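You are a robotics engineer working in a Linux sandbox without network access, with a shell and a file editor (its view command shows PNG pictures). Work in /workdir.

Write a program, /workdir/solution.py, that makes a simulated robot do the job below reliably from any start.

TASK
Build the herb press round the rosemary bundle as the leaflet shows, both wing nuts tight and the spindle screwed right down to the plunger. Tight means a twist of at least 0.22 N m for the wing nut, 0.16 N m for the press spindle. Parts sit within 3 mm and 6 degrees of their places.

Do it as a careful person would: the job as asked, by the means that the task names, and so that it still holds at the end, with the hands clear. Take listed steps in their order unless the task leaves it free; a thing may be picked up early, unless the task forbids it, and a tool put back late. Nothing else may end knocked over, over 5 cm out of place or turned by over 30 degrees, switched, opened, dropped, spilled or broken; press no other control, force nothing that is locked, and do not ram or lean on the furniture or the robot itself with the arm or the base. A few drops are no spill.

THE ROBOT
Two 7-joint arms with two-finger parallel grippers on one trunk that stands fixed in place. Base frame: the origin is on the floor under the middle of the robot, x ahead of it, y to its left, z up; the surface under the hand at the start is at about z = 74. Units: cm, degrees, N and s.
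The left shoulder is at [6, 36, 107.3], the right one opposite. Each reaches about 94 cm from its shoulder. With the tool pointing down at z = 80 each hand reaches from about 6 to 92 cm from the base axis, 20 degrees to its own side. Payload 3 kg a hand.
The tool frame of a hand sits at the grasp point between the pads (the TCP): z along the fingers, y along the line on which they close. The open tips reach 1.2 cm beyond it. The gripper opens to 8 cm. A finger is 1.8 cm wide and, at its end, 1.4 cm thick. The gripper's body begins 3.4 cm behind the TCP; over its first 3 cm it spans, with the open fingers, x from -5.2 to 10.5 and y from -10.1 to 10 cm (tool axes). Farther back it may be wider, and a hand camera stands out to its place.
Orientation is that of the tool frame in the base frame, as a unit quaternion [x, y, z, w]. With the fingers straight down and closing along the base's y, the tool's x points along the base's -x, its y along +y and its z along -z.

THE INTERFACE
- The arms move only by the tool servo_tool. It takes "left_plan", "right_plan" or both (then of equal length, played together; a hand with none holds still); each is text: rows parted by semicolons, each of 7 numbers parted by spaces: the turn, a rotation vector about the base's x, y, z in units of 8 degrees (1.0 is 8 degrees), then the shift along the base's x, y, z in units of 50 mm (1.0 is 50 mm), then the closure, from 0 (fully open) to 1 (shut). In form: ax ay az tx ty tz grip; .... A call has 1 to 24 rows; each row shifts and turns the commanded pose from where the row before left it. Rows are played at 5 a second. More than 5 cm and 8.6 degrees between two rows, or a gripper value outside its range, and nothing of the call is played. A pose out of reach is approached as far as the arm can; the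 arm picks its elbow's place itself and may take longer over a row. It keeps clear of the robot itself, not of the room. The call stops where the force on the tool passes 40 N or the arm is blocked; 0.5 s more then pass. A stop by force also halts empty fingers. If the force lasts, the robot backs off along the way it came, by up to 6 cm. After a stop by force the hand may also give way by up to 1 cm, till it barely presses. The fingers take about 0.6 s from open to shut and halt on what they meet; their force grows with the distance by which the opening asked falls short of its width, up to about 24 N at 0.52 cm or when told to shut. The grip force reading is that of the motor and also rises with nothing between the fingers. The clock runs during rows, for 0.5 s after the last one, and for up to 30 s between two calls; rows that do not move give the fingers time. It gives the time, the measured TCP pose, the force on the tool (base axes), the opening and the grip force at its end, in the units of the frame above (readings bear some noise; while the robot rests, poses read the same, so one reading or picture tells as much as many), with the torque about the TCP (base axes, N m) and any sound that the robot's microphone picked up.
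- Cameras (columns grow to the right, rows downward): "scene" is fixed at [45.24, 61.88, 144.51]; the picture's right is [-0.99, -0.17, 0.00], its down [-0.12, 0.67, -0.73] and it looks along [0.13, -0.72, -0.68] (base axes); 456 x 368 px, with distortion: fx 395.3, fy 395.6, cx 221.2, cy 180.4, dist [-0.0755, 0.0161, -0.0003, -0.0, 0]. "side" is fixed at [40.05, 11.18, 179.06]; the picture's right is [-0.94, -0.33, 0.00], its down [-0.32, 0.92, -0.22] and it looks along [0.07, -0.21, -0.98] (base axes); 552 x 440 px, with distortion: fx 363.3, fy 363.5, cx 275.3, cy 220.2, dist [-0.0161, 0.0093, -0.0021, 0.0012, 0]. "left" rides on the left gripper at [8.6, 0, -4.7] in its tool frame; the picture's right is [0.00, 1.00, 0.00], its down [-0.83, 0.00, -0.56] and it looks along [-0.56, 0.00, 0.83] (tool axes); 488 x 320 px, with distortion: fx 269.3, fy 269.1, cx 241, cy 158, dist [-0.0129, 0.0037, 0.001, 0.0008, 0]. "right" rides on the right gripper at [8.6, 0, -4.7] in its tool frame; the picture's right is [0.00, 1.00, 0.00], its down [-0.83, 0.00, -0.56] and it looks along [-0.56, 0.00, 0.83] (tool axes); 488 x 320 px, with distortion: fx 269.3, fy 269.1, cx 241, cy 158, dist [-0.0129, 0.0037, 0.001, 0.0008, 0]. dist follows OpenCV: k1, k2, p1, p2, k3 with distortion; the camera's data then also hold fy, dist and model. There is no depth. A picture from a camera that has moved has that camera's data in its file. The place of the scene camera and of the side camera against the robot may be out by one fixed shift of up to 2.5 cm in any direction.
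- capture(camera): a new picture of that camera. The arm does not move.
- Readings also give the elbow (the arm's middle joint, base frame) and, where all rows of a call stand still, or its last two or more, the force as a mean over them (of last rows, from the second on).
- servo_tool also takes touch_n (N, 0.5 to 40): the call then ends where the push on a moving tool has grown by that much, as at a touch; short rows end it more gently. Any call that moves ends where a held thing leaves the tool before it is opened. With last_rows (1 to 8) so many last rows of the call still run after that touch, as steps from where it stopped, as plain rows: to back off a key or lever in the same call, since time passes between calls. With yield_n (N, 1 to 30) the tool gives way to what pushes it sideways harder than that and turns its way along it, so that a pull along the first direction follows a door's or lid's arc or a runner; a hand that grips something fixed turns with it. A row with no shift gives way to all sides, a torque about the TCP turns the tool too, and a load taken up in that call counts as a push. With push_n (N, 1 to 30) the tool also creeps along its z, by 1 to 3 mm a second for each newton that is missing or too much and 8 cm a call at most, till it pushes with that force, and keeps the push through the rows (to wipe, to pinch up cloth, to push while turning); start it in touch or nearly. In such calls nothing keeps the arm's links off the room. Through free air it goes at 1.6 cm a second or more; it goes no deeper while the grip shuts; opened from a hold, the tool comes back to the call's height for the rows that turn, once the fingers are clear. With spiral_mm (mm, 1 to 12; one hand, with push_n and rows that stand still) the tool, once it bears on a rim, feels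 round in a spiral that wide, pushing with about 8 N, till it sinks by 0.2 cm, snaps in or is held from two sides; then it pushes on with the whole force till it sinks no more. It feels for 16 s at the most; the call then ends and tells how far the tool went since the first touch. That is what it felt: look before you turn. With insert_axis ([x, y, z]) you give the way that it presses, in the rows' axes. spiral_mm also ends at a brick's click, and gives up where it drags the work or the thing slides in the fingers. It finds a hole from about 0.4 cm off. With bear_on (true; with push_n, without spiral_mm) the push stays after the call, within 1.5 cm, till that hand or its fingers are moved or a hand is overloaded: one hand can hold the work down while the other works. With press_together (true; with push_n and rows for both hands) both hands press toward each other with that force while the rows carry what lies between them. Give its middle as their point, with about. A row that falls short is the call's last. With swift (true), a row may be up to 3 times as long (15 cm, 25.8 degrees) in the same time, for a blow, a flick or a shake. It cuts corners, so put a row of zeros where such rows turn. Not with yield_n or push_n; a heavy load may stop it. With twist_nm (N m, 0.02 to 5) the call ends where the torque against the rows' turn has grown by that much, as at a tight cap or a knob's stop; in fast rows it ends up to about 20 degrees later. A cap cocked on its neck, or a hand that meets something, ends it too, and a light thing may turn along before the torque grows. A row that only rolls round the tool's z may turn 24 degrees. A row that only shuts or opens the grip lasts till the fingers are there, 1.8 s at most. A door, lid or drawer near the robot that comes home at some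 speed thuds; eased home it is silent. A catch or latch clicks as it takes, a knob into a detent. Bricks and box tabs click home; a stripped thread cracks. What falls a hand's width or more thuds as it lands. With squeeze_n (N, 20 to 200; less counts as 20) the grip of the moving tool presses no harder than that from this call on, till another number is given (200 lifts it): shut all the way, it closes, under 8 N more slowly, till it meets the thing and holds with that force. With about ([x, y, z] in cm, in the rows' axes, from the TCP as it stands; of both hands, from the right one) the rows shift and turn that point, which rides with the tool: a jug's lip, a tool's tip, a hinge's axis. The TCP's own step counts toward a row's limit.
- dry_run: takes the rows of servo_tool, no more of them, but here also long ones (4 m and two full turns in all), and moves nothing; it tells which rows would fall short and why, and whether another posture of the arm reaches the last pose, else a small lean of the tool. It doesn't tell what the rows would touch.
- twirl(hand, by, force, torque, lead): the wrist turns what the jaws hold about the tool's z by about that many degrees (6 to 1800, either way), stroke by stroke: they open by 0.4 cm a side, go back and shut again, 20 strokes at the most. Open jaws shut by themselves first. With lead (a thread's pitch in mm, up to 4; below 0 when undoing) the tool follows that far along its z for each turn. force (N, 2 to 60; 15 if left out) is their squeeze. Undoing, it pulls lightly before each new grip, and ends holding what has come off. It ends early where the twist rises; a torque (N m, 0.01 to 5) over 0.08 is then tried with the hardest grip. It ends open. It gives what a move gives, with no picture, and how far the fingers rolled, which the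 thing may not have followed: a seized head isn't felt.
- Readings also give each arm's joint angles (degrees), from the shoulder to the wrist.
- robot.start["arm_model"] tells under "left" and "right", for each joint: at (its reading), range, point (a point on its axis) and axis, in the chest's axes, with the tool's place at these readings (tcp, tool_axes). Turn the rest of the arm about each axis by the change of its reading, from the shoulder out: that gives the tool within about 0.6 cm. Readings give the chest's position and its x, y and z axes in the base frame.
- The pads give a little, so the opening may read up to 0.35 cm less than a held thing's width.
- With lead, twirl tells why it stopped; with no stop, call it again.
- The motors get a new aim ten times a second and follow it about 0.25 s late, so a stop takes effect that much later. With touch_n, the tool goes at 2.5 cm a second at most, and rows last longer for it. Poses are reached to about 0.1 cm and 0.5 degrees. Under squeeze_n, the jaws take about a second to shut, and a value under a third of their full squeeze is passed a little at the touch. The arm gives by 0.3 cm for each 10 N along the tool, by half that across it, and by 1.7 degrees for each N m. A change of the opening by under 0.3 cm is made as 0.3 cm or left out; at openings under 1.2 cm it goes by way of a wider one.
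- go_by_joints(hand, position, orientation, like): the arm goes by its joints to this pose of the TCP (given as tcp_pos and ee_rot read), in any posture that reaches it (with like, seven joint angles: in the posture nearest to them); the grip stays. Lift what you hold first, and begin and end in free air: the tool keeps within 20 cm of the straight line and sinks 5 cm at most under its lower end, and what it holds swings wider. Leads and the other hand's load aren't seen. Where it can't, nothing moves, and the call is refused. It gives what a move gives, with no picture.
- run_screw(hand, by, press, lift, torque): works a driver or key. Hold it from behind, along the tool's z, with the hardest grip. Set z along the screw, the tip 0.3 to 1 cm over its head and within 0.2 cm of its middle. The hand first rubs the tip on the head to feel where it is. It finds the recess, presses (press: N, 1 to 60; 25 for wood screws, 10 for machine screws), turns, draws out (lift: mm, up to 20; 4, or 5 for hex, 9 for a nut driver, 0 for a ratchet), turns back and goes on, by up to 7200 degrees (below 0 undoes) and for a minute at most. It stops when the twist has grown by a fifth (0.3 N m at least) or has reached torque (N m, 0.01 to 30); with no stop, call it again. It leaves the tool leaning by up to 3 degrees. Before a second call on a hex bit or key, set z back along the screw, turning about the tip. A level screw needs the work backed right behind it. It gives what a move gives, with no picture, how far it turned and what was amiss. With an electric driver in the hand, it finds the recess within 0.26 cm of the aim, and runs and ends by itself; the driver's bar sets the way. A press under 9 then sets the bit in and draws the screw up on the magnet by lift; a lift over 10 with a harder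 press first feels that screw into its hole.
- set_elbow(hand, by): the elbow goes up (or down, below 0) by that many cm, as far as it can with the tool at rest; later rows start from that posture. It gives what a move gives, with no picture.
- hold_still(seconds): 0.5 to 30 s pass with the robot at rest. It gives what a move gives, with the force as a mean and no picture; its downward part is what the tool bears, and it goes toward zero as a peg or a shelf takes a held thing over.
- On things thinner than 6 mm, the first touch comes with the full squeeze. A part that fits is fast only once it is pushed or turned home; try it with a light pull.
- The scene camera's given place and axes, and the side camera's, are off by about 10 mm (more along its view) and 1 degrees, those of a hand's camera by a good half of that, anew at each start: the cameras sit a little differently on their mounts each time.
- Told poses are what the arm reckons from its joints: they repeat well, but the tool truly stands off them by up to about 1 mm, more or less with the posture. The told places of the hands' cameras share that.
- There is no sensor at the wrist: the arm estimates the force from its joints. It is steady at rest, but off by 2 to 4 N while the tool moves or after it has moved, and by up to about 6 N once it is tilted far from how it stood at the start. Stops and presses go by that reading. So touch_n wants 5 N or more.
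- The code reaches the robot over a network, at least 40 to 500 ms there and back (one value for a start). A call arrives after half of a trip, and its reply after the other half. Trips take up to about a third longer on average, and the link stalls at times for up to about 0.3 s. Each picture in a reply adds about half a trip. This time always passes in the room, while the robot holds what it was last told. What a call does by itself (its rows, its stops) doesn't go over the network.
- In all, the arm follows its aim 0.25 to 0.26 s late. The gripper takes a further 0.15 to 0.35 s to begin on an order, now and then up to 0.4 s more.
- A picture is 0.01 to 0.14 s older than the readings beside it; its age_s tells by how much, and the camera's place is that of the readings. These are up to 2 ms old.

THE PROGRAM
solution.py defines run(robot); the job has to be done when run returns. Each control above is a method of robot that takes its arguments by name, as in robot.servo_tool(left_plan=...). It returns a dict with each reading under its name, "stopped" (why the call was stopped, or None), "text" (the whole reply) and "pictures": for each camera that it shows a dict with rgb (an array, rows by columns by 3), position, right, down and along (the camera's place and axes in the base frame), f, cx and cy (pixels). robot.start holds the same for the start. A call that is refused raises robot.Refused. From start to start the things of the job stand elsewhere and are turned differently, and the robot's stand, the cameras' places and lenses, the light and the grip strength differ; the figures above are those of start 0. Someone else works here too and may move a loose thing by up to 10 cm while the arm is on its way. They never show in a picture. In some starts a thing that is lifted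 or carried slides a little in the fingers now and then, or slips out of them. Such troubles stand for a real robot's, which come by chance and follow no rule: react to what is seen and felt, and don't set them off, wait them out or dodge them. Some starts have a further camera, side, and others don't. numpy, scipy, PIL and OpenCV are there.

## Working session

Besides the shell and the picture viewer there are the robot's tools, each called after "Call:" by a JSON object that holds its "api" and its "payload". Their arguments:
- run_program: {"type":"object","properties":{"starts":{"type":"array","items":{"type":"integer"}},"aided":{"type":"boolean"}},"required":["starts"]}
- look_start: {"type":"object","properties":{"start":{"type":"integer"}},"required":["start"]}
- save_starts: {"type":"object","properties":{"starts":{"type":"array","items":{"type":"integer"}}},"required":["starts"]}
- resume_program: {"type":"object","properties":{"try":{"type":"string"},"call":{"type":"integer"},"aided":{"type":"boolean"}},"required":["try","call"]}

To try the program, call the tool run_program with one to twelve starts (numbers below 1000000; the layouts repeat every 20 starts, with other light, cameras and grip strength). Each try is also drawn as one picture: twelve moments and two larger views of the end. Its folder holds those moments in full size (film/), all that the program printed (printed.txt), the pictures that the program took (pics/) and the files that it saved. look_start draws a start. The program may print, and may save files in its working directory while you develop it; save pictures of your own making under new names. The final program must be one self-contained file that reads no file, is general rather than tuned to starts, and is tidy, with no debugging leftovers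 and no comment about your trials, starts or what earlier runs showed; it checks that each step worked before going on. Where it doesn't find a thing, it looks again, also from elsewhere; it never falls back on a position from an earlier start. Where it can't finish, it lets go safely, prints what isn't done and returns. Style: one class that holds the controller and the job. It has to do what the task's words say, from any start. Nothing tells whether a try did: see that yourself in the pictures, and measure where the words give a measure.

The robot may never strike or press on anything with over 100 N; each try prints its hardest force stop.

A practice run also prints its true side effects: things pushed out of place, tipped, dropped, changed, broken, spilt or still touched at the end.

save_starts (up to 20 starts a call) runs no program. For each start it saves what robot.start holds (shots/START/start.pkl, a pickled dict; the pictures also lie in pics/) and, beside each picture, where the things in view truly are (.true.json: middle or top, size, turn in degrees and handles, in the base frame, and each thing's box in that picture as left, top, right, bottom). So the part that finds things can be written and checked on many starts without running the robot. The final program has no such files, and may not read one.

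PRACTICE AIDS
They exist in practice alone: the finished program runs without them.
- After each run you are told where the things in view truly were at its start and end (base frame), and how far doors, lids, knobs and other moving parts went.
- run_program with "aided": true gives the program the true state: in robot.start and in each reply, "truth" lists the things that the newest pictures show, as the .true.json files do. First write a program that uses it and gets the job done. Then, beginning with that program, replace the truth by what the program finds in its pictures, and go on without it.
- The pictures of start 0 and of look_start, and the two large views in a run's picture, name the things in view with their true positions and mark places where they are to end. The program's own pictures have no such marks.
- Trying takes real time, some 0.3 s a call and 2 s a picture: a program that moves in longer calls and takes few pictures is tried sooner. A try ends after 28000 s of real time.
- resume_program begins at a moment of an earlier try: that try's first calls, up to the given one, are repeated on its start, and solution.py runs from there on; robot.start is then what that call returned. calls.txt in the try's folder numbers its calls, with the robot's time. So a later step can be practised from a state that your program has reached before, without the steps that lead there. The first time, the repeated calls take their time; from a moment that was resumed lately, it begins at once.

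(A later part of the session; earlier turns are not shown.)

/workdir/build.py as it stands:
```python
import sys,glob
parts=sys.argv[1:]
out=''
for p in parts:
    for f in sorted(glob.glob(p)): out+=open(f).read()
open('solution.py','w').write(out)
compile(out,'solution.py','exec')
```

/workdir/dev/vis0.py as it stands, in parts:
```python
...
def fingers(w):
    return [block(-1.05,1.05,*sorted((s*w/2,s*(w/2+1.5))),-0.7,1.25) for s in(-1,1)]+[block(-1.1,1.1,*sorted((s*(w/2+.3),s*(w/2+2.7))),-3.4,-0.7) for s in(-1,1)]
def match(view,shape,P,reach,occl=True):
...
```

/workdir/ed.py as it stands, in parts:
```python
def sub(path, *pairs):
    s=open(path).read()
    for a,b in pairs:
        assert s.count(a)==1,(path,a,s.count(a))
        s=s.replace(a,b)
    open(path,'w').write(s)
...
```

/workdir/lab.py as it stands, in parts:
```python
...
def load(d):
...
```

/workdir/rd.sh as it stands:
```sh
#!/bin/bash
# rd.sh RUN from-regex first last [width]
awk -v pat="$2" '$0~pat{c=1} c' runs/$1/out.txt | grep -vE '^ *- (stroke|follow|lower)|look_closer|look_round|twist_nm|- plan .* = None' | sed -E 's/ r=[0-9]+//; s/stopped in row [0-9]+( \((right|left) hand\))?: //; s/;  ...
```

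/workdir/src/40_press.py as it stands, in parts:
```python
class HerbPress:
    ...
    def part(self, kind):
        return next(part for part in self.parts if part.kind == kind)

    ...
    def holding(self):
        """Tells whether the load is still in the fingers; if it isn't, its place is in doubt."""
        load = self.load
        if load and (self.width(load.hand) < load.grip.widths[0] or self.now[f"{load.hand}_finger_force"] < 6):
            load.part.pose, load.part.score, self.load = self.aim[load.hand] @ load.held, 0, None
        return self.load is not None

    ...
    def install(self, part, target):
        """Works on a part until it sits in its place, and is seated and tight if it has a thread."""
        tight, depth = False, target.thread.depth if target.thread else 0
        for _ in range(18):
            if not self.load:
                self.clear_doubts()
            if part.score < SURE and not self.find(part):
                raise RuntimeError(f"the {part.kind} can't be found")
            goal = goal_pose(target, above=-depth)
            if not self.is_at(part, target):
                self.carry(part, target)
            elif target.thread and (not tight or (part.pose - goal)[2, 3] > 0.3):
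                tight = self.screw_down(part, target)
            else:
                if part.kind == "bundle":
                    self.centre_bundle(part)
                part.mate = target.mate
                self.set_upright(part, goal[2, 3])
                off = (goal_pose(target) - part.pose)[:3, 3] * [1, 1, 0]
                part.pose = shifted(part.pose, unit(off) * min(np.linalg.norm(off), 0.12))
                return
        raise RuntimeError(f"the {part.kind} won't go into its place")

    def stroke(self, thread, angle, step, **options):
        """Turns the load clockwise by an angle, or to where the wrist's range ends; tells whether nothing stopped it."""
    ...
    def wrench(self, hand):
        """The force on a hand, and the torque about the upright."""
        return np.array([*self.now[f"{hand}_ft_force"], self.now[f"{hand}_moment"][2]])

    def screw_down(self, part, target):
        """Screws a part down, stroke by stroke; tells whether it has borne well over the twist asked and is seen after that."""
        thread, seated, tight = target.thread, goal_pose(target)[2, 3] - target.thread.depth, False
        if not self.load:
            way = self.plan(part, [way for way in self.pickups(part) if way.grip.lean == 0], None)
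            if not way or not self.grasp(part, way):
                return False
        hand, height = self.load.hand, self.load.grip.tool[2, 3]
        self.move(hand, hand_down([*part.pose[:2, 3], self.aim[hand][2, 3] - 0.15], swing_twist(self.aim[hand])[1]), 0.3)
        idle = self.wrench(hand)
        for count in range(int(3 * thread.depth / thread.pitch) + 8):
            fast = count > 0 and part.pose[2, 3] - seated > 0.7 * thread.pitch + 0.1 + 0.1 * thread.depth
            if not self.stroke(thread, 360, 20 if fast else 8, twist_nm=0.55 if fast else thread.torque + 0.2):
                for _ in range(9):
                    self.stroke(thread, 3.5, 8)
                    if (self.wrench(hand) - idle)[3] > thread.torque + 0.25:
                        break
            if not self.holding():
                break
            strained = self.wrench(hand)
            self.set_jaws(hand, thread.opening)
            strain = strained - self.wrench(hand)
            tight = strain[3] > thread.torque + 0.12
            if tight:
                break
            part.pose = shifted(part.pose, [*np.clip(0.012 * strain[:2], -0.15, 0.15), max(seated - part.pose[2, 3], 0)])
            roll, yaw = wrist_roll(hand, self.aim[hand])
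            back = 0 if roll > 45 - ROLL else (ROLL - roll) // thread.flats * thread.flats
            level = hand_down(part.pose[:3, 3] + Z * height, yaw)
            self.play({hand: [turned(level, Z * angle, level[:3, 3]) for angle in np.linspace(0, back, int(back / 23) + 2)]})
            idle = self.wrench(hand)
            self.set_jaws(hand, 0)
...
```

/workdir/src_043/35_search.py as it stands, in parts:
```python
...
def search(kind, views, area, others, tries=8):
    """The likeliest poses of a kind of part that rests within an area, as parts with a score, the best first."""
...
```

```bash
cd /workdir && cat src/10_head.py src/25_parts.py; grep -n "THREAD" src/*.py | head -20
```

```text
"""Builds the herb press round the rosemary bundle, in the order of its leaflet.

Lengths are in cm and angles in degrees. Poses are 4 x 4 matrices in the robot's base frame,
unless a name says that they are relative to the tool or to the press.
"""
from collections import Counter
from contextlib import suppress
from itertools import chain, combinations, product
from types import SimpleNamespace as Record

import cv2
import numpy as np
from scipy.optimize import least_squares
from scipy.spatial import cKDTree
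from scipy.spatial.transform import Rotation

HANDS = ("left", "right")
X, Y, Z = np.eye(3)
inverse = np.linalg.inv


def changed(record, **changes):
    return Record(**{**vars(record), **changes})


def unit(v):
    v = np.asarray(v, float)
    return v / np.maximum(np.linalg.norm(v, axis=-1, keepdims=True), 1e-9)


def pose(at=(0, 0, 0), turn=(0, 0, 0)):
    """The pose at a point, turned by a rotation vector or a rotation matrix."""
    turn = np.asarray(turn, float)
    out = np.eye(4)
    out[:3, :3] = turn if turn.ndim == 2 else cv2.Rodrigues(np.radians(turn))[0]
    out[:3, 3] = at
    return out


def frame(at, z, x):
    """The pose at a point with the given z axis and its x axis as near to x as can be."""
    z = unit(z)
    x = unit(x - z * np.dot(x, z))
    return pose(at, np.column_stack([x, np.cross(z, x), z]))


def apply(a, points):
    return np.asarray(points, float) @ a[:3, :3].T + a[:3, 3]


def shifted(a, by):
    return pose(a[:3, 3] + by, a[:3, :3])


def turned(a, turn, about):
    """The pose turned about a point by a rotation vector."""
    return pose(about, turn) @ pose(-np.asarray(about, float)) @ a


def apart(a, b):
    return np.linalg.norm(a[:3, 3] - b[:3, 3])


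def turn_between(a, b):
    return Rotation.from_matrix(b[:3, :3] @ a[:3, :3].T).as_rotvec(degrees=True)


def heading(angle):
    angle = np.radians(angle)
    return np.stack([np.cos(angle), np.sin(angle), np.zeros_like(angle)], axis=-1)


def bearing(v):
    return np.degrees(np.arctan2(v[1], v[0]))


def angle_between(u, v):
    return np.degrees(np.arccos(np.clip(np.dot(unit(u), unit(v)), -1, 1)))


def wrap(angle, period=360.0):
    return (angle + period / 2) % period - period / 2


def hand_down(at, yaw=0.0):
    """The tool pointing down; at yaw 0 its camera is on the robot's side."""
    return frame(at, -Z, -heading(yaw))


def leaning(tool):
    return angle_between(tool[:3, 2], -Z)


def swing_twist(tool):
    """Splits a tool's orientation into its lean from straight down and its yaw."""
    lean = unit(np.cross(-Z, tool[:3, 2])) * leaning(tool)
    return lean, bearing(-(pose(turn=-lean) @ tool)[:3, 0])


def wing(turn):
    outline = [(0.7, 0.12), (1.36, 0.39), (1.95, 1.35), (1.71, 2.18), (1.13, 2.1), (0.7, 1.0)]
    return solid("glinting", outline, -0.18, 0.18, place=pose(turn=Z * turn) @ pose(turn=X * 90), gap=0.15)


def knob(radius, z0, z1):
    outline = np.stack([circle(radius, 6, 30 + aside) for aside in (-4, 4)], axis=1).reshape(-1, 2)
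    return solid("black", outline, z0, z1, gap=0.2)


def pair(colour, radius, z0, z1, gap):
    return [solid(colour, radius, z0, z1, place=pose(X * x), gap=gap) for x in (-ROD_SPREAD, ROD_SPREAD)]


TABLE = 74.0
BOARD = 0.8
ROD_SPREAD = 7.8
SHAPES = {
    "base": [solid("teal", rounded_box(10, 6.4, 1.5), 0, 1.45, gap=0.5), solid("teal", 5.8, 1.45, 2.25, 5.17, gap=0.5),
             *pair("steel", 0.4, 1.45, 14.9, 0.4)],
    "pan": [solid("mirroring", 5.1, 0, 3.2, 4.8, gap=0.4), solid("steel", 4.8, 0, 0.4, gap=0.6), solid("steel", 0.4, 0.4, 1.4)],
    "disc": [solid("white", 3.0, 0, 2.1, 2.55), solid("white", 2.55, 0, 1.2, 0.43)],
    "tube": [solid("mirroring", 2.5, 0, 6, 2.23)],
    "bundle": [solid("green", 2.02, 0.5, 4.5), solid("green", 1.57, 0, 5)],
    "plunger": [solid("red", 2.12, 0, 0.78), solid("red", 0.88, 0.78, 3.4)],
    "sleeve": [solid("black", 0.93, 0, 11, 0.57)],
    "crossbar": [solid("brown", rounded_box(9.5, 1.6, 0.55), 0, 1.4, 0.6), solid("brass", 1.3, 1.4, 1.8, 0.72, gap=0.2),
                 *pair("black", 0.43, 1.35, 1.4, 0.2)],
    "nut": [solid("glinting", 0.84, 0, 1.2, 0.42, gap=0.15), wing(0), wing(180)],
    "spindle": [solid("glinting", 0.55, 0, 6.55, gap=0.2), knob(2.28, 6.55, 7.91), knob(1.98, 7.91, 8.2)],
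    "left board": [solid("wood", rounded_box(13.5, 15.5, 0.05), 0, 0.8, gap=1.0)],
    "right board": [solid("wood", rounded_box(13.5, 15.5, 0.05), 0, 0.8, gap=1.0),
                    solid("wood", rounded_box(1.8, 1.8, 0.05), 0.8, 4.3, 0.6, pose([8, 3, 0]), gap=0.8),
                    *[solid("wood", 0.35, 0.8, 3.0, place=pose([x, 7, 0]), gap=1.0) for x in (-9, -2)]],
}
COLOURS = {
    "teal": [(-0.39, -0.05, -0.7), (0.17, 0.17, 0.7)],
    "wood": [(0.2, 0.34, -0.4), (0.08, 0.13, 0.45)],
    "green": [(0.06, 0.33, -0.56), (0.07, 0.14, 0.5)],
    "red": [(0.9, 0.16, -0.9), (0.33, 0.3, 0.7)],
    "brown": [(0.3, 0.3, -1.15), (0.12, 0.2, 0.35)],
    "brass": [(0.23, 0.68, -0.74), (0.12, 0.18, 0.55)],
    "black": [(0.04, 0.05, -1.45), (0.14, 0.2, 0.5)],
    "steel": [(0.02, 0.04, -0.35), (0.1, 0.16, 0.8)],
    "white": [(0.0, 0.03, -0.1), (0.08, 0.13, 0.55)],
}


src/38_plan.py:198:NUT_THREAD = Record(pitch=0.14, depth=0.8, flats=180, opening=5.2, torque=0.22)
src/38_plan.py:199:SPINDLE_THREAD = Record(pitch=0.5, depth=2.5, flats=60, opening=5.8, torque=0.16)
src/40_press.py:367:        options, turning = [], target.thread is NUT_THREAD
src/40_press.py:552:        if target.thread is SPINDLE_THREAD:
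src/40_press.py:591:                tapping = attempt and target.snug and target.thread is not SPINDLE_THREAD
src/40_press.py:662:            if goal.thread is not NUT_THREAD:
src/40_press.py:817:                *[place(base, (x, 0, 14.8), entry=0.2, thread=NUT_THREAD) for x in rods],
src/40_press.py:818:                place(part("crossbar"), (0, 0, 1.6), entry=0.2, thread=SPINDLE_THREAD)]
```

```bash
cd /workdir && awk 'NR>=278 && NR<=362 {d=$2-p; printf "%s:%s(%.1f) ",$1,substr($4,1,3),d} {p=$2}' runs/043_start1003/calls.txt; echo; ./rd.sh 042_start442 'screw_down nut' 1 60 230 | head -70
```

```text
278:dry(0.1) 279:ser(5.7) 280:ser(1.4) 281:cap(0.1) 282:ser(0.9) 283:ser(2.7) 284:ser(3.5) 285:ser(0.7) 286:ser(3.0) 287:cap(0.1) 288:dry(0.2) 289:set(1.2) 290:ser(5.4) 291:ser(4.6) 292:ser(1.1) 293:cap(0.1) 294:ser(0.9) 295:ser(1.6) 296:ser(1.5) 297:ser(1.2) 298:ser(1.8) 299:ser(1.3) 300:cap(0.1) 301:dry(2.6) 302:dry(0.1) 303:ser(4.7) 304:cap(0.1) 305:ser(0.9) 306:ser(2.6) 307:ser(1.1) 308:ser(3.0) 309:cap(0.0) 310:dry(0.8) 311:ser(5.2) 312:cap(0.0) 313:ser(1.5) 314:ser(1.6) 315:ser(2.1) 316:ser(0.8) 317:ser(5.2) 318:ser(1.1) 319:ser(2.4) 320:ser(2.1) 321:ser(2.5) 322:ser(2.2) 323:ser(2.3) 324:ser(2.1) 325:ser(2.6) 326:ser(1.5) 327:ser(2.4) 328:ser(1.3) 329:ser(2.4) 330:ser(1.5) 331:ser(2.4) 332:ser(2.1) 333:ser(2.5) 334:ser(1.6) 335:ser(2.4) 336:ser(1.3) 337:ser(2.6) 338:ser(1.2) 339:ser(2.3) 340:ser(1.6) 341:ser(2.5) 342:ser(1.3) 343:ser(2.5) 344:ser(1.4) 345:ser(2.6) 346:ser(1.2) 347:ser(0.7) 348:ser(1.6) 349:ser(2.2) 350:cap(0.1) 351:ser(3.2) 352:cap(0.1) 353:ser(3.2) 354:cap(0.1) 355:ser(9.1) 356:ser(1.2) 357:cap(0.0) 358:ser(2.9) 359:cap(0.0) 360:ser(2.9) 361:cap(0.1) 362:dry(5.3) 
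  > screw_down nut [51.72 4.39 89.89] tilt 0.0 ERR [-0.08 -0.01 -0.01] ttilt 0 on base [-7.8 0.0 14.8] t=451.1 n=270
    . 271 r1  p=[51.73, 4.38, 90.23] F=[-0.4, -0.5, 4.5] M=0.0 w=1.6 g=38.1  
    . 273 r1  p=[51.7, 4.43, 90.13] F=[0.2, -1.5, 1.9] M=-0.17 w=5.21 g=0.0  
    . 275 r1  p=[51.7, 4.44, 90.43] F=[-0.2, 0.2, 1.7] M=-0.07 w=1.6 g=38.2  
    . 277 r1  p=[51.76, 4.38, 90.4] F=[-0.1, 0.3, 1.0] M=-0.17 w=5.17 g=0.1  
    . 279 r1  p=[51.77, 4.35, 90.33] F=[2.9, 1.4, 1.5] M=-0.12 w=1.6 g=37.7  
    . 281 r1  p=[51.73, 4.34, 90.2] F=[0.6, -0.8, 0.2] M=-0.05 w=5.21 g=0.2  
    . 283 r1  p=[51.71, 4.41, 90.2] F=[1.0, 0.6, 0.9] M=-0.23 w=1.6 g=38.3  
    . 285 r1  p=[51.73, 4.38, 90.15] F=[-0.1, -0.5, 1.7] M=-0.12 w=5.21 g=0.1  
    . 287 r1  p=[51.72, 4.39, 90.19] F=[-0.2, -0.5, 0.9] M=-0.2 w=1.6 g=38.4  
    . 289 r1  p=[51.73, 4.39, 90.02] F=[-0.4, -1.1, 2.3] M=0.13 w=5.21 g=0.0  
    . 291 r1  p=[51.74, 4.34, 90.12] F=[1.6, 0.8, 0.5] M=-0.16 w=1.6 g=38.2  
    . 293 r1  p=[51.71, 4.41, 89.95] F=[-0.1, -0.7, 1.0] M=-0.2 w=5.21 g=0.1  
    . 295 r1  p=[51.71, 4.4, 89.98] F=[2.0, -0.6, 1.0] M=0.04 w=1.6 g=38.2  
    . 297 r1  p=[51.71, 4.38, 89.93] F=[0.0, -0.2, 1.7] M=-0.1 w=5.21 g=0.0  
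    . 299 r1  p=[51.67, 4.41, 89.91] F=[0.5, -0.8, 1.0] M=-0.24 w=1.6 g=37.9  
    . 301 r1  p=[51.74, 4.37, 89.88] F=[0.3, 1.7, 1.3] M=-0.08 w=5.21 g=0.0  
    . 303 r1  p=[51.7, 4.39, 89.81] F=[-0.4, -0.3, 1.5] M=-0.01 w=1.6 g=38.1  
    . 305 r1  p=[51.7, 4.35, 89.78] F=[0.3, 0.1, 1.2] M=-0.13 w=5.21 g=0.1  
    . 307 r1  p=[51.71, 4.36, 89.84] F=[0.6, 0.7, 2.1] M=0.03 w=1.6 g=38.2  
    . 309 r1  p=[51.68, 4.39, 89.87] F=[0.8, -0.1, 1.4] M=-0.18 w=5.21 g=0.0  
    . 311 r1  p=[51.66, 4.39, 89.9] F=[0.4, 0.3, 1.7] M=-0.25 w=1.56 g=37.6  
    . 313 r1  p=[51.68, 4.4, 89.85] F=[0.4, -0.1, 1.5] M=-0.13 w=5.17 g=0.1  
    . 315 r1  p=[51.72, 4.36, 89.92] F=[-0.2, 0.1, 1.6] M=-0.16 w=1.56 g=38.1  
    . 317 r1  p=[51.67, 4.41, 89.87] F=[0.5, 0.1, 2.4] M=-0.08 w=5.21 g=0.1  
    . 319 r1  p=[51.7, 4.38, 89.93] F=[-0.3, -1.1, 2.0] M=-0.16 w=1.52 g=38.2  
      . 321 r1  p=[51.69, 4.39, 89.92] F=[2.0, -0.4, 1.5] M=0.19 w=1.48 g=38.2  
      . 322 r1  p=[51.69, 4.4, 89.92] F=[0.4, -1.0, 1.0] M=0.31 w=1.52 g=38.1  
      . 323 r1  p=[51.69, 4.39, 89.92] F=[1.4, 0.4, 0.8] M=0.28 w=1.52 g=38.0  
      . 324 r1  p=[51.69, 4.39, 89.92] F=[0.3, 0.3, 0.4] M=0.4 w=1.52 g=38.2  
    . 325 r1  p=[51.7, 4.39, 89.92] F=[0.0, 0.6, 0.5] M=-0.12 w=5.24 g=0.0  
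    . 326 r1  p=[51.7, 4.39, 89.92] F=[0.1, 0.5, 0.6] M=-0.12 w=5.24 g=0.1  
    > find nut [51.71 4.35 89.07] tilt 0.0 sc 0.00 ERR [0.01 -0.05 -0.03] ttilt 0 0.45 t=571.9 n=327
    < find = True nut [51.65 4.36 89.06] tilt 0.0 ERR [-0.05 -0.04 -0.04] ttilt 0
  < screw_down = True nut [51.65 4.36 89.06] tilt 0.0 ERR [-0.05 -0.04 -0.04] ttilt 0
< install = None 
> install nut [54.45 -18.12 75.66] tilt 93.1 sc 0.79 ERR [0.15 0.28 0.06] ttilt 90 on base [7.8 0.0 14.8] t=581.5 n=333
  > find nut [54.45 -18.12 75.66] tilt 93.1 sc 0.79 ERR [0.15 0.28 0.06] ttilt 90 t=581.5 n=333
  < find = True nut [54.31 -18.39 75.61] tilt 90.4 ERR [0.01 0.01 0.01] ttilt 90
  - plan nut list273 = way(r [54.2 -18.3 76.3] lean 20 roll -115 str 41 glean 70 at [0.0 0.0 1.2] cost 2.6) 
  > grasp nut way(r [54.2 -18.3 76.3] lean 20 roll -115 str 41 glean 70 at [0.0 0.0 1.2] cost 2.6) t=597.7 n=342
    - confirm nut view80 = True nut [54.31 -18.39 75.61] tilt 90.3 ERR [0.01 0.01 0.01] ttilt 90 rate 1.02
    . 345 r1  p=[54.27, -18.4, 80.65] F=[0.4, -0.2, 1.4] M=-0.07 w=5.59 g=0.1  
    . 346 r11 {'touch_n': 9} p=[54.28, -18.3, 76.23] F=[0.3, 0.4, 4.8] M=0.0 w=5.59 g=0.1  
    . 348 r1 {'squeeze_n': 200} p=[54.23, -18.33, 76.23] F=[1.1, -0.9, 5.0] M=-0.07 w=3.72 g=35.2  
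  < grasp = True 
  . 349 r5 {'touch_n': 15} p=[54.2, -18.38, 82.08] F=[-0.6, -0.9, -1.1] M=-0.12 w=3.72 g=35.2  
  - measure_load view81 = True nut [54.31 -18.45 81.54] tilt 90.0 ERR [0.01 -0.05 0.04] ttilt 90 held [-0.93 0.00 0.93] ax [0.94 -0.00 -0.34] 1.02 [0.81]
  > put on right board [7.3 2.3 4.3] t=619.7 n=350
    - measure_load view82 = True nut [56.09 -37.39 82.20] tilt 0.1 ERR [-0.01 0.11 -0.10] ttilt 2 held [-0.93 0.00 0.93] ax [0.94 -0.00 -0.34] 1.22 []
    . 356 r1  p=[56.15, -36.9, 82.33] F=[1.2, 0.6, 1.9] M=0.01 w=3.72 g=34.8  
    > insert right [56.12 -36.85 79.79] on right board [7.3 2.3 4.3] [0.00 0.00 0.00] t=629.4 n=356
      . 357 r5 {'touch_n': 8} p=[56.17, -36.87, 80.4] F=[0.5, 0.6, 1.9] M=0.16 w=3.72 g=35.2  
        . 358 r5 {'touch_n': 6} p=[56.08, -36.91, 79.69] F=[0.2, 0.6, 1.3] M=0.07 w=3.72 g=34.6  
    < insert = True 
  < put = True 
  > let_go on right board [7.3 2.3 4.3] t=632.5 n=358
    . 359 r1  p=[56.08, -36.91, 79.7] F=[0.3, 0.6, 1.5] M=0.06 w=5.05 g=0.0  
    . 361 r1  p=[56.69, -30.57, 82.64] F=[0.6, 0.1, 0.3] M=-0.02 w=8.02 g=0.0  
    - confirm nut view83 = True nut [55.97 -37.53 79.38] tilt 0.0 ERR [-0.03 -0.03 -0.02] ttilt 0 rate 0.93
```

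```bash
cd /workdir && cat rd.sh; grep -n -A14 'screw_down nut' runs/042_start442/out.txt | cut -c1-260 | sed -n 1,16p; grep -n -B22 -m1 '< screw_down' runs/042_start442/out.txt | cut -c1-330
```

```text
#!/bin/bash
# rd.sh RUN from-regex first last [width]
awk -v pat="$2" '$0~pat{c=1} c' runs/$1/out.txt | grep -vE '^ *- (stroke|follow|lower)|look_closer|look_round|twist_nm|- plan .* = None' | sed -E 's/ r=[0-9]+//; s/stopped in row [0-9]+( \((right|left) hand\))?: //; s/; the commanded pose is now the measured one//; s/ x \[[^]]*\]//; s/ q=\[[^]]*\]//; s/the force on the tool changed by as much as was asked/touch/; s/ yaw -?[0-9]+\/-?[0-9]+//g; s/ sc 1.00//g' | sed -E 's/^( *(> grasp|- plan|- confirm) \w+) \[[^]]*\] tilt [0-9.]+( sc [0-9.]+)? ERR \[[^]]*\] ttilt [0-9]+/\1/' | uniq | sed -n "$3,$4p" | cut -c1-${5:-200}
336:  > screw_down nut [51.72 4.39 89.89] tilt 0.0 sc 1.00 ERR [-0.08 -0.01 -0.01] ttilt 0 yaw 138/141 on base [-7.8 0.0 14.8] t=451.1 n=270 r=1348
337-    . 271 r1  p=[51.73, 4.38, 90.23] F=[-0.4, -0.5, 4.5] M=0.0 w=1.6 g=38.1 q=[32 113 -20 46 -84]  
338-      . 272 r24 {'twist_nm': 0.42000000000000004} p=[51.72, 4.42, 90.17] F=[0.4, -1.5, 5.5] M=-0.13 w=1.6 g=38.0 q=[2 114 -1 43 91]  
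339-    - stroke . 360 = True [51.72 4.39 88.73]
340-    . 273 r1  p=[51.7, 4.43, 90.13] F=[0.2, -1.5, 1.9] M=-0.17 w=5.21 g=0.0 q=[2 114 -1 43 90]  
341-    . 275 r1  p=[51.7, 4.44, 90.43] F=[-0.2, 0.2, 1.7] M=-0.07 w=1.6 g=38.2 q=[31 113 -19 45 -78]  
342-      . 276 r10 {'twist_nm': 0.55} p=[51.77, 4.38, 90.4] F=[0.2, -2.8, 3.7] M=-0.21 w=1.56 g=37.6 q=[2 114 -1 43 91]  
343-    - stroke . 360 = True [51.72 4.39 88.66]
344-    . 277 r1  p=[51.76, 4.38, 90.4] F=[-0.1, 0.3, 1.0] M=-0.17 w=5.17 g=0.1 q=[2 114 -1 43 91]  
345-    . 279 r1  p=[51.77, 4.35, 90.33] F=[2.9, 1.4, 1.5] M=-0.12 w=1.6 g=37.7 q=[31 113 -18 45 -78]  
346-      . 280 r10 {'twist_nm': 0.55} p=[51.71, 4.43, 90.26] F=[-1.0, 1.3, 3.3] M=0.01 w=1.6 g=38.3 q=[2 114 -1 43 90]  
347-    - stroke . 360 = True [51.72 4.35 88.59]
348-    . 281 r1  p=[51.73, 4.34, 90.2] F=[0.6, -0.8, 0.2] M=-0.05 w=5.21 g=0.2 q=[2 114 -1 43 90]  
349-    . 283 r1  p=[51.71, 4.41, 90.2] F=[1.0, 0.6, 0.9] M=-0.23 w=1.6 g=38.3 q=[31 113 -19 45 -78]  
350-      . 284 r9 {'twist_nm': 0.55} p=[51.74, 4.38, 90.15] F=[-0.3, -1.4, 1.9] M=-0.11 w=1.6 g=38.0 q=[2 114 -1 43 90]  
--
383-    - stroke . 360 = True [51.70 4.34 87.96]
384-    . 317 r1  p=[51.67, 4.41, 89.87] F=[0.5, 0.1, 2.4] M=-0.08 w=5.21 g=0.1 q=[2 114 -1 43 90]  
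385-    . 319 r1  p=[51.7, 4.38, 89.93] F=[-0.3, -1.1, 2.0] M=-0.16 w=1.52 g=38.2 q=[31 113 -19 45 -78]  
386-      . 320 r23 {'twist_nm': 0.42000000000000004} p=[51.69, 4.38, 89.92] F=[0.3, -0.8, 2.9] M=-0.11 w=1.48 g=37.8 q=[26 114 -16 44 -52] STOP stopped in row 5 (right hand): the torque grew by the amount asked; the commanded pose is now the measured one
387-    - stroke . 360 = False [51.71 4.35 87.99]
388-      . 321 r1  p=[51.69, 4.39, 89.92] F=[2.0, -0.4, 1.5] M=0.19 w=1.48 g=38.2 q=[26 114 -15 44 -49]  
389-    - stroke . 3.50 = True [51.71 4.35 87.99]
390-      . 322 r1  p=[51.69, 4.4, 89.92] F=[0.4, -1.0, 1.0] M=0.31 w=1.52 g=38.1 q=[25 114 -15 44 -46]  
391-    - stroke . 3.50 = True [51.71 4.35 87.99]
392-      . 323 r1  p=[51.69, 4.39, 89.92] F=[1.4, 0.4, 0.8] M=0.28 w=1.52 g=38.0 q=[24 114 -15 44 -42]  
393-    - stroke . 3.50 = True [51.71 4.35 87.99]
394-      . 324 r1  p=[51.69, 4.39, 89.92] F=[0.3, 0.3, 0.4] M=0.4 w=1.52 g=38.2 q=[24 114 -14 44 -39]  
395-    - stroke . 3.50 = True [51.71 4.35 87.99]
396-    . 325 r1  p=[51.7, 4.39, 89.92] F=[0.0, 0.6, 0.5] M=-0.12 w=5.24 g=0.0 q=[24 114 -14 44 -38]  
397-    . 326 r1  p=[51.7, 4.39, 89.92] F=[0.1, 0.5, 0.6] M=-0.12 w=5.24 g=0.1 q=[24 114 -14 44 -38]  
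398-    > find nut [51.71 4.35 89.07] tilt 0.0 sc 0.00 ERR [0.01 -0.05 -0.03] ttilt 0 yaw 138/122 0.45 t=571.9 n=327 r=2089
399-      > look_closer nut [51.71 4.35 89.07] tilt 0.0 sc 0.00 ERR [0.01 -0.05 -0.03] ttilt 0 yaw 138/122 list14 t=571.9 n=327 r=2089
400-        > look_round [51.71 4.35 89.07] 18.47 t=571.9 n=327 r=2089
401-        < look_round = list3 
402-        - follow_press list3 = None base [58.99 6.80 81.45] tilt 0.0 sc 0.93 ERR [-0.11 -0.10 -0.05] ttilt 0 yaw 18/-161 fit 0.67 basescore 0.93
403-      < look_closer = nut [51.65 4.36 89.06] tilt 0.3 sc 1.03 ERR [-0.05 -0.04 -0.04] ttilt 0 yaw 122/122 
404-    < find = True nut [51.65 4.36 89.06] tilt 0.0 sc 1.00 ERR [-0.05 -0.04 -0.04] ttilt 0 yaw 122/122
405:  < screw_down = True nut [51.65 4.36 89.06] tilt 0.0 sc 1.00 ERR [-0.05 -0.04 -0.04] ttilt 0 yaw 122/122
```

```bash
cd /workdir && cat > t91.py <<'E'
import re,glob,numpy as np,sys
rows=[];ends=[]
for f in sorted(glob.glob('runs/0[34]*/out.txt')):
    run=f.split('/')[1]
    if run<'032': continue
    L=open(f).read().split('\n'); i=0
    while i<len(L):
        m=re.match(r'\s*> screw_down (\w+)',L[i])
        if not m: i+=1; continue
        kind=m.group(1); j=i+1; st=[]; cur=None; idle=None
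        while j<len(L) and '< screw_down' not in L[j]:
            l=L[j]; mm=re.search(r'\. (\d+) r(\d+) (.*?)p=\[(.*?)\] F=\[(.*?)\] M=(\S+) w=(\S+) g=(\S+) q=\[(.*?)\]',l)
            if mm:
                M=float(mm.group(6)); w=float(mm.group(7)); g=float(mm.group(8)); q=float(mm.group(9).split()[-1])
                if 'twist_nm' in l: cur=dict(kind=kind,run=run,n=int(mm.group(1)),stop='STOP' in l,M=[M],rows=int(mm.group(2)),fast='0.55' in mm.group(3),q=[q],q0=q0,M0=M0)
                elif cur and g>6: cur['M'].append(M); cur['q'].append(q)
                elif cur: cur['open']=M; st.append(cur); cur=None
                q0=q; M0=M
            j+=1
        if j<len(L):
            e=re.search(r'= (\w+) \w+ \[(.*?)\].*ERR \[(.*?)\]',L[j])
            if e and st:
                z=float(e.group(2).split()[2]); dz=float(e.group(3).split()[2])
                for k,s in enumerate(st): s['left']=len(st)-1-k; s['true']=z-dz; s['seen']=z; s['res']=e.group(1)
                rows+=st
        i=j
import pickle; pickle.dump(rows,open('strokes.pkl','wb'))
for kind in('nut','spindle'):
    R=[s for s in rows if s['kind']==kind]
    free=np.array([s['M'][-1]-s['open'] for s in R if not s['stop']])
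    print(kind,'free strokes',len(free),'mean %.3f sd %.3f max %.2f'%(free.mean(),free.std(),free.max()),'over',(free>(.34 if kind=='nut' else .28)).sum())
    last=[s for s in R if s['left']==0]
    print(' sessions',len(last),'ending on an unstopped stroke:')
    for s in last:
        if not s['stop']: print('   ',s['run'],s['n'],s['M'],s['open'],'true',round(s['true'],2),'seen',s['seen'],s['res'])
    a=np.array([s['M'][-1]-s['open'] for s in last if s['stop']]); print(' final strain',np.percentile(a,[0,5,25,50,75,95,100]).round(2))
    print(' small strokes',np.bincount([len(s['M'])-1 for s in last if s['stop']]))
    print(' seen z',np.percentile([s['seen'] for s in last if s['stop']],[0,1,5,25,50,75,95,99,100]).round(2),'true',np.unique([round(s['true'],1) for s in last if s['stop']],return_counts=True))
    ns=[s for s in R if s['stop'] and s['left']>0]
    print(' stopped but not last',len(ns))
    for s in ns[:40]: print('   ',s['run'],s['n'],'fast' if s['fast'] else 'slow','left',s['left'],s['M'],s['open'],s['q0'],s['q'][0],s['q'][-1])
E
python t91.py | cut -c1-200
```

```text
nut free strokes 1330 mean -0.005 sd 0.059 max 0.32 over 0
 sessions 112 ending on an unstopped stroke:
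    037_start406 257 [-0.07] -0.08 true 75.6 seen 89.72 False
 final strain [0.34 0.38 0.48 0.54 0.6  0.71 0.79]
 small strokes [ 0 24 40 25 12  3  4  3]
 seen z [88.99 88.99 89.   89.04 89.06 89.07 89.1  89.16 89.17] true (array([89.1]), array([111]))
 stopped but not last 17
    032_start309 449 slow left 1 [0.03, 0.52] 0.21 -86.0 -58.0 -56.0
    032_start310 373 slow left 1 [0.03, 0.22, 0.32, 0.23, 0.29, 0.17, 0.15, 0.14, 0.0, -0.09] -0.05 -83.0 -75.0 -46.0
    032_start314 299 slow left 1 [0.01, 0.24, 0.2, 0.14, 0.13, 0.12, 0.14, 0.16, 0.16, 0.15] 0.03 -83.0 81.0 84.0
    032_start317 410 slow left 3 [-0.14, -0.07, -0.08, -0.09, -0.09, -0.09, -0.09, -0.09, -0.09, -0.09] -0.09 -82.0 84.0 86.0
    032_start317 541 slow left 2 [-0.19, -0.18, -0.19, -0.22, -0.26, -0.16, -0.1, -0.18, -0.23, -0.19] -0.09 -78.0 4.0 33.0
    037_start401 465 slow left 1 [-0.11, 0.21, 0.05, 0.12, 0.0, -0.07, -0.11, -0.15, -0.1, -0.13] -0.18 -91.0 -81.0 -51.0
    037_start413 287 slow left 1 [-0.07, 0.16, 0.12, 0.06, -0.01, 0.03, -0.01, 0.05, -0.14, -0.05] -0.02 -77.0 2.0 31.0
    037_start413 425 slow left 1 [-0.02, 0.32] 0.03 -82.0 -51.0 -48.0
    039_start406 50 slow left 1 [-0.01, 0.31, 0.25, 0.21, 0.14, 0.1, -0.04, 0.15, 0.06, 0.1] -0.01 -76.0 -52.0 -23.0
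    040_start406 170 slow left 1 [-0.14, 0.33, 0.42] 0.08 -77.0 -42.0 -36.0
    041_start421 288 slow left 1 [0.04, 0.05, -0.01, -0.05, -0.06, -0.09, -0.06, -0.1, -0.1, -0.08] -0.14 -76.0 89.0 94.0
    041_start428 284 slow left 2 [0.19, 0.16, 0.11, 0.27, 0.16, 0.24, 0.31, 0.05, 0.23, 0.18] 0.09 -86.0 52.0 80.0
    041_start428 392 slow left 2 [0.18, 0.32, 0.31, 0.06, 0.04, 0.15, 0.13, 0.12, 0.13, 0.13] 0.13 -86.0 65.0 81.0
    041_start429 335 slow left 1 [-0.13, 0.09, 0.1, 0.3, 0.34] 0.08 -85.0 -62.0 -49.0
    041_start429 443 slow left 5 [0.12, 0.09, -0.04, 0.01, -0.01, 0.0, -0.12, 0.07, -0.02, -0.05] -0.06 -82.0 -30.0 -1.0
    041_start429 468 slow left 1 [-0.01, -0.04, -0.07, -0.09, -0.11, -0.07, -0.09, -0.09, -0.08, -0.07] -0.03 -81.0 82.0 85.0
    041_start431 311 slow left 1 [0.0, 0.42] 0.09 -92.0 -56.0 -54.0
spindle free strokes 361 mean -0.005 sd 0.064 max 0.31 over 1
 sessions 51 ending on an unstopped stroke:
    032_start300 574 [0.09] -0.22 true 89.8 seen 89.8 True
 final strain [0.32 0.36 0.5  0.6  0.74 0.88 1.1 ]
 small strokes [ 0 21 14  7  2  3  2  0  0  1]
 seen z [89.73 89.73 89.74 89.76 89.77 89.8  89.84 89.87 89.88] true (array([89.8]), array([50]))
 stopped but not last 14
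    032_start307 735 slow left 1 [-0.14, 0.31, 0.28, 0.19, 0.35, 0.33, 0.25, 0.24, 0.25, 0.26] -0.02 42.0 66.0 86.0
    032_start314 518 slow left 2 [0.01, 0.1, 0.05, 0.04, 0.04, 0.03, 0.03, 0.04, 0.04, 0.03] 0.04 38.0 84.0 90.0
    032_start314 532 slow left 1 [-0.27, 0.41] 0.14 44.0 83.0 85.0
    032_start315 483 slow left 7 [0.05, -0.04, 0.02, 0.18, 0.15, -0.04, -0.03, -0.03, -0.03, -0.03] -0.04 -31.0 67.0 86.0
    036_start390 648 slow left 1 [-0.13, 0.4] 0.14 39.0 74.0 77.0
    037_start401 529 slow left 8 [-0.09, -0.22, -0.01, -0.06, -0.02, -0.05, -0.12, -0.1, -0.11, -0.17] -0.2 -28.0 38.0 68.0
    037_start403 543 slow left 2 [0.21, 0.19, 0.14, 0.15, 0.12, 0.11, 0.19, 0.19, 0.17, 0.03] 0.04 -146.0 -64.0 -35.0
    041_start421 490 slow left 1 [-0.29, 0.17] -0.09 44.0 88.0 89.0
    041_start424 586 slow left 2 [0.07, -0.01, 0.04, -0.05, -0.07, -0.03, -0.07, -0.09, -0.13, -0.12] -0.12 -139.0 -12.0 18.0
    041_start426 538 slow left 1 [-0.01, 0.26, 0.36, 0.18, 0.19, 0.24, 0.03, 0.13, 0.05, 0.05] 0.05 -136.0 -88.0 -59.0
    042_start435 600 slow left 1 [-0.11, -0.11, 0.02, -0.05, -0.11, -0.1, 0.03, -0.24, -0.05, -0.19] -0.19 -136.0 -46.0 -17.0
    042_start436 569 slow left 1 [-0.22, 0.29] 0.06 -137.0 -130.0 -127.0
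    042_start440 691 slow left 2 [-0.28, 0.33] 0.07 35.0 79.0 80.0
    042_start440 696 slow left 1 [-0.26, 0.18, 0.26] -0.02 -146.0 -139.0 -132.0
```

```bash
cd /workdir && cat > e44.py <<'E'
from ed import sub
sub('src/40_press.py',
("""        tight, depth = False, target.thread.depth if target.thread else 0
""","""        tightened, depth = 0, target.thread.depth if target.thread else 0
"""),
("""            elif target.thread and (not tight or (part.pose - goal)[2, 3] > 0.3):
                tight = self.screw_down(part, target)
""","""            elif target.thread and (not tightened or (part.pose - goal)[2, 3] > 0.14 * min(tightened, 2)):
                tightened = tightened + 1 if self.screw_down(part, target) else 0
"""),
('''        """Screws a part down, stroke by stroke; tells whether it has borne well over the twist asked and is seen after that."""
''','''        """Screws a part down, stroke by stroke; tells whether it is tight and is seen after that.

        Tight takes two signs: the twist stops a stroke, and well over the twist asked goes from the hand as the fingers open.
        """
'''),
("""            if not self.stroke(thread, 360, 20 if fast else 8, twist_nm=0.55 if fast else thread.torque + 0.2):
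                for _ in range(9):
                    self.stroke(thread, 3.5, 8)
                    if (self.wrench(hand) - idle)[3] > thread.torque + 0.25:
                        break
""","""            stopped = not self.stroke(thread, 360, 20 if fast else 8, twist_nm=0.55 if fast else thread.torque + 0.2)
            for _ in range(9 if stopped else 0):
                self.stroke(thread, 3.5, 8)
                if (self.wrench(hand) - idle)[3] > thread.torque + 0.25:
                    break
"""),
("""            tight = strain[3] > thread.torque + 0.12
""","""            tight = stopped and strain[3] > thread.torque + 0.16
"""),
("""            load.part.pose, load.part.score, self.load = self.aim[load.hand] @ load.held, 0, None
""","""            print(f"The {load.part.kind} has slipped out of the fingers.")
            load.part.pose, load.part.score, self.load = self.aim[load.hand] @ load.held, 0, None
"""),
)
E
python e44.py && diff <(cat src_043/40_press.py) src/40_press.py; python - <<'E'
import pickle,numpy as np
R=pickle.load(open('/workdir/strokes.pkl','rb'))
for kind,t in(('nut',.22),('spindle',.16)):
    L=[s for s in R if s['kind']==kind and s['left']==0 and s['stop']]
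    print(kind,len(L),'under new margin',[(s['M'],s['open']) for s in L if s['M'][-1]-s['open']<=t+.16])
    S=[s for s in R if s['kind']==kind]
    print(' strokes/session',np.percentile([s['left']+1 for i,s in enumerate(S) if i==0 or S[i-1]['left']==0],[0,50,90,100]), 'limit',int(3*(.8/.14 if kind=='nut' else 5))+8)
    # torque reached on a second tightening
    print(' after an earlier stop:',[round(s['M'][-1]-s['open'],2) for i,s in enumerate(S) if s['left']==0 and S[i-1]['stop'] and S[i-1]['left']==1])
E
```

```text
508a509
>             print(f"The {load.part.kind} has slipped out of the fingers.")
687c688
<         tight, depth = False, target.thread.depth if target.thread else 0
---
>         tightened, depth = 0, target.thread.depth if target.thread else 0
696,697c697,698
<             elif target.thread and (not tight or (part.pose - goal)[2, 3] > 0.3):
<                 tight = self.screw_down(part, target)
---
>             elif target.thread and (not tightened or (part.pose - goal)[2, 3] > 0.14 * min(tightened, 2)):
>                 tightened = tightened + 1 if self.screw_down(part, target) else 0
724c725,728
<         """Screws a part down, stroke by stroke; tells whether it has borne well over the twist asked and is seen after that."""
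---
>         """Screws a part down, stroke by stroke; tells whether it is tight and is seen after that.
> 
>         Tight takes two signs: the twist stops a stroke, and well over the twist asked goes from the hand as the fingers open.
>         """
735,739c739,743
<             if not self.stroke(thread, 360, 20 if fast else 8, twist_nm=0.55 if fast else thread.torque + 0.2):
<                 for _ in range(9):
<                     self.stroke(thread, 3.5, 8)
<                     if (self.wrench(hand) - idle)[3] > thread.torque + 0.25:
<                         break
---
>             stopped = not self.stroke(thread, 360, 20 if fast else 8, twist_nm=0.55 if fast else thread.torque + 0.2)
>             for _ in range(9 if stopped else 0):
>                 self.stroke(thread, 3.5, 8)
>                 if (self.wrench(hand) - idle)[3] > thread.torque + 0.25:
>                     break
745c749
<             tight = strain[3] > thread.torque + 0.12
---
>             tight = stopped and strain[3] > thread.torque + 0.16
nut 111 under new margin [([-0.07, 0.19, 0.34], 0.0), ([0.01, 0.21, 0.38], 0.03), ([0.32, 0.64], 0.26), ([-0.17, 0.23, 0.38], 0.01), ([0.2, 0.54], 0.18), ([-0.04, 0.01, 0.04, 0.23], -0.13), ([-0.02, 0.35], -0.03), ([-0.08, 0.26, 0.25, 0.43], 0.06)]
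 strokes/session [ 2. 13. 14. 14.] limit 25
 after an earlier stop: [0.58, 0.67, 0.73, 0.58, 0.59, 0.5, 0.63, 0.62, 0.55, 0.58, 0.51, 0.77]
spindle 50 under new margin [([0.25, 0.47], 0.15)]
 strokes/session [ 8.  8.  9. 10.] limit 23
 after an earlier stop: [0.83, 0.39, 0.8, 0.7, 0.34, 0.55, 0.71, 0.76]
```

```bash
cd /workdir && python build.py 'src/*.py' && cp -r src src_044 && python -c "import ast;ast.parse(open('solution.py').read())" && python -m pyflakes solution.py 2>&1 | head; md5sum solution.py; wc -l solution.py; awk '{ if (length($0)>132) c++ } END {print c+0, "long lines"}' solution.py
```

```text
python3.13: No module named pyflakes
7907dc0a6d956b81bef2035f77eed36d  solution.py
1806 solution.py
0 long lines
```

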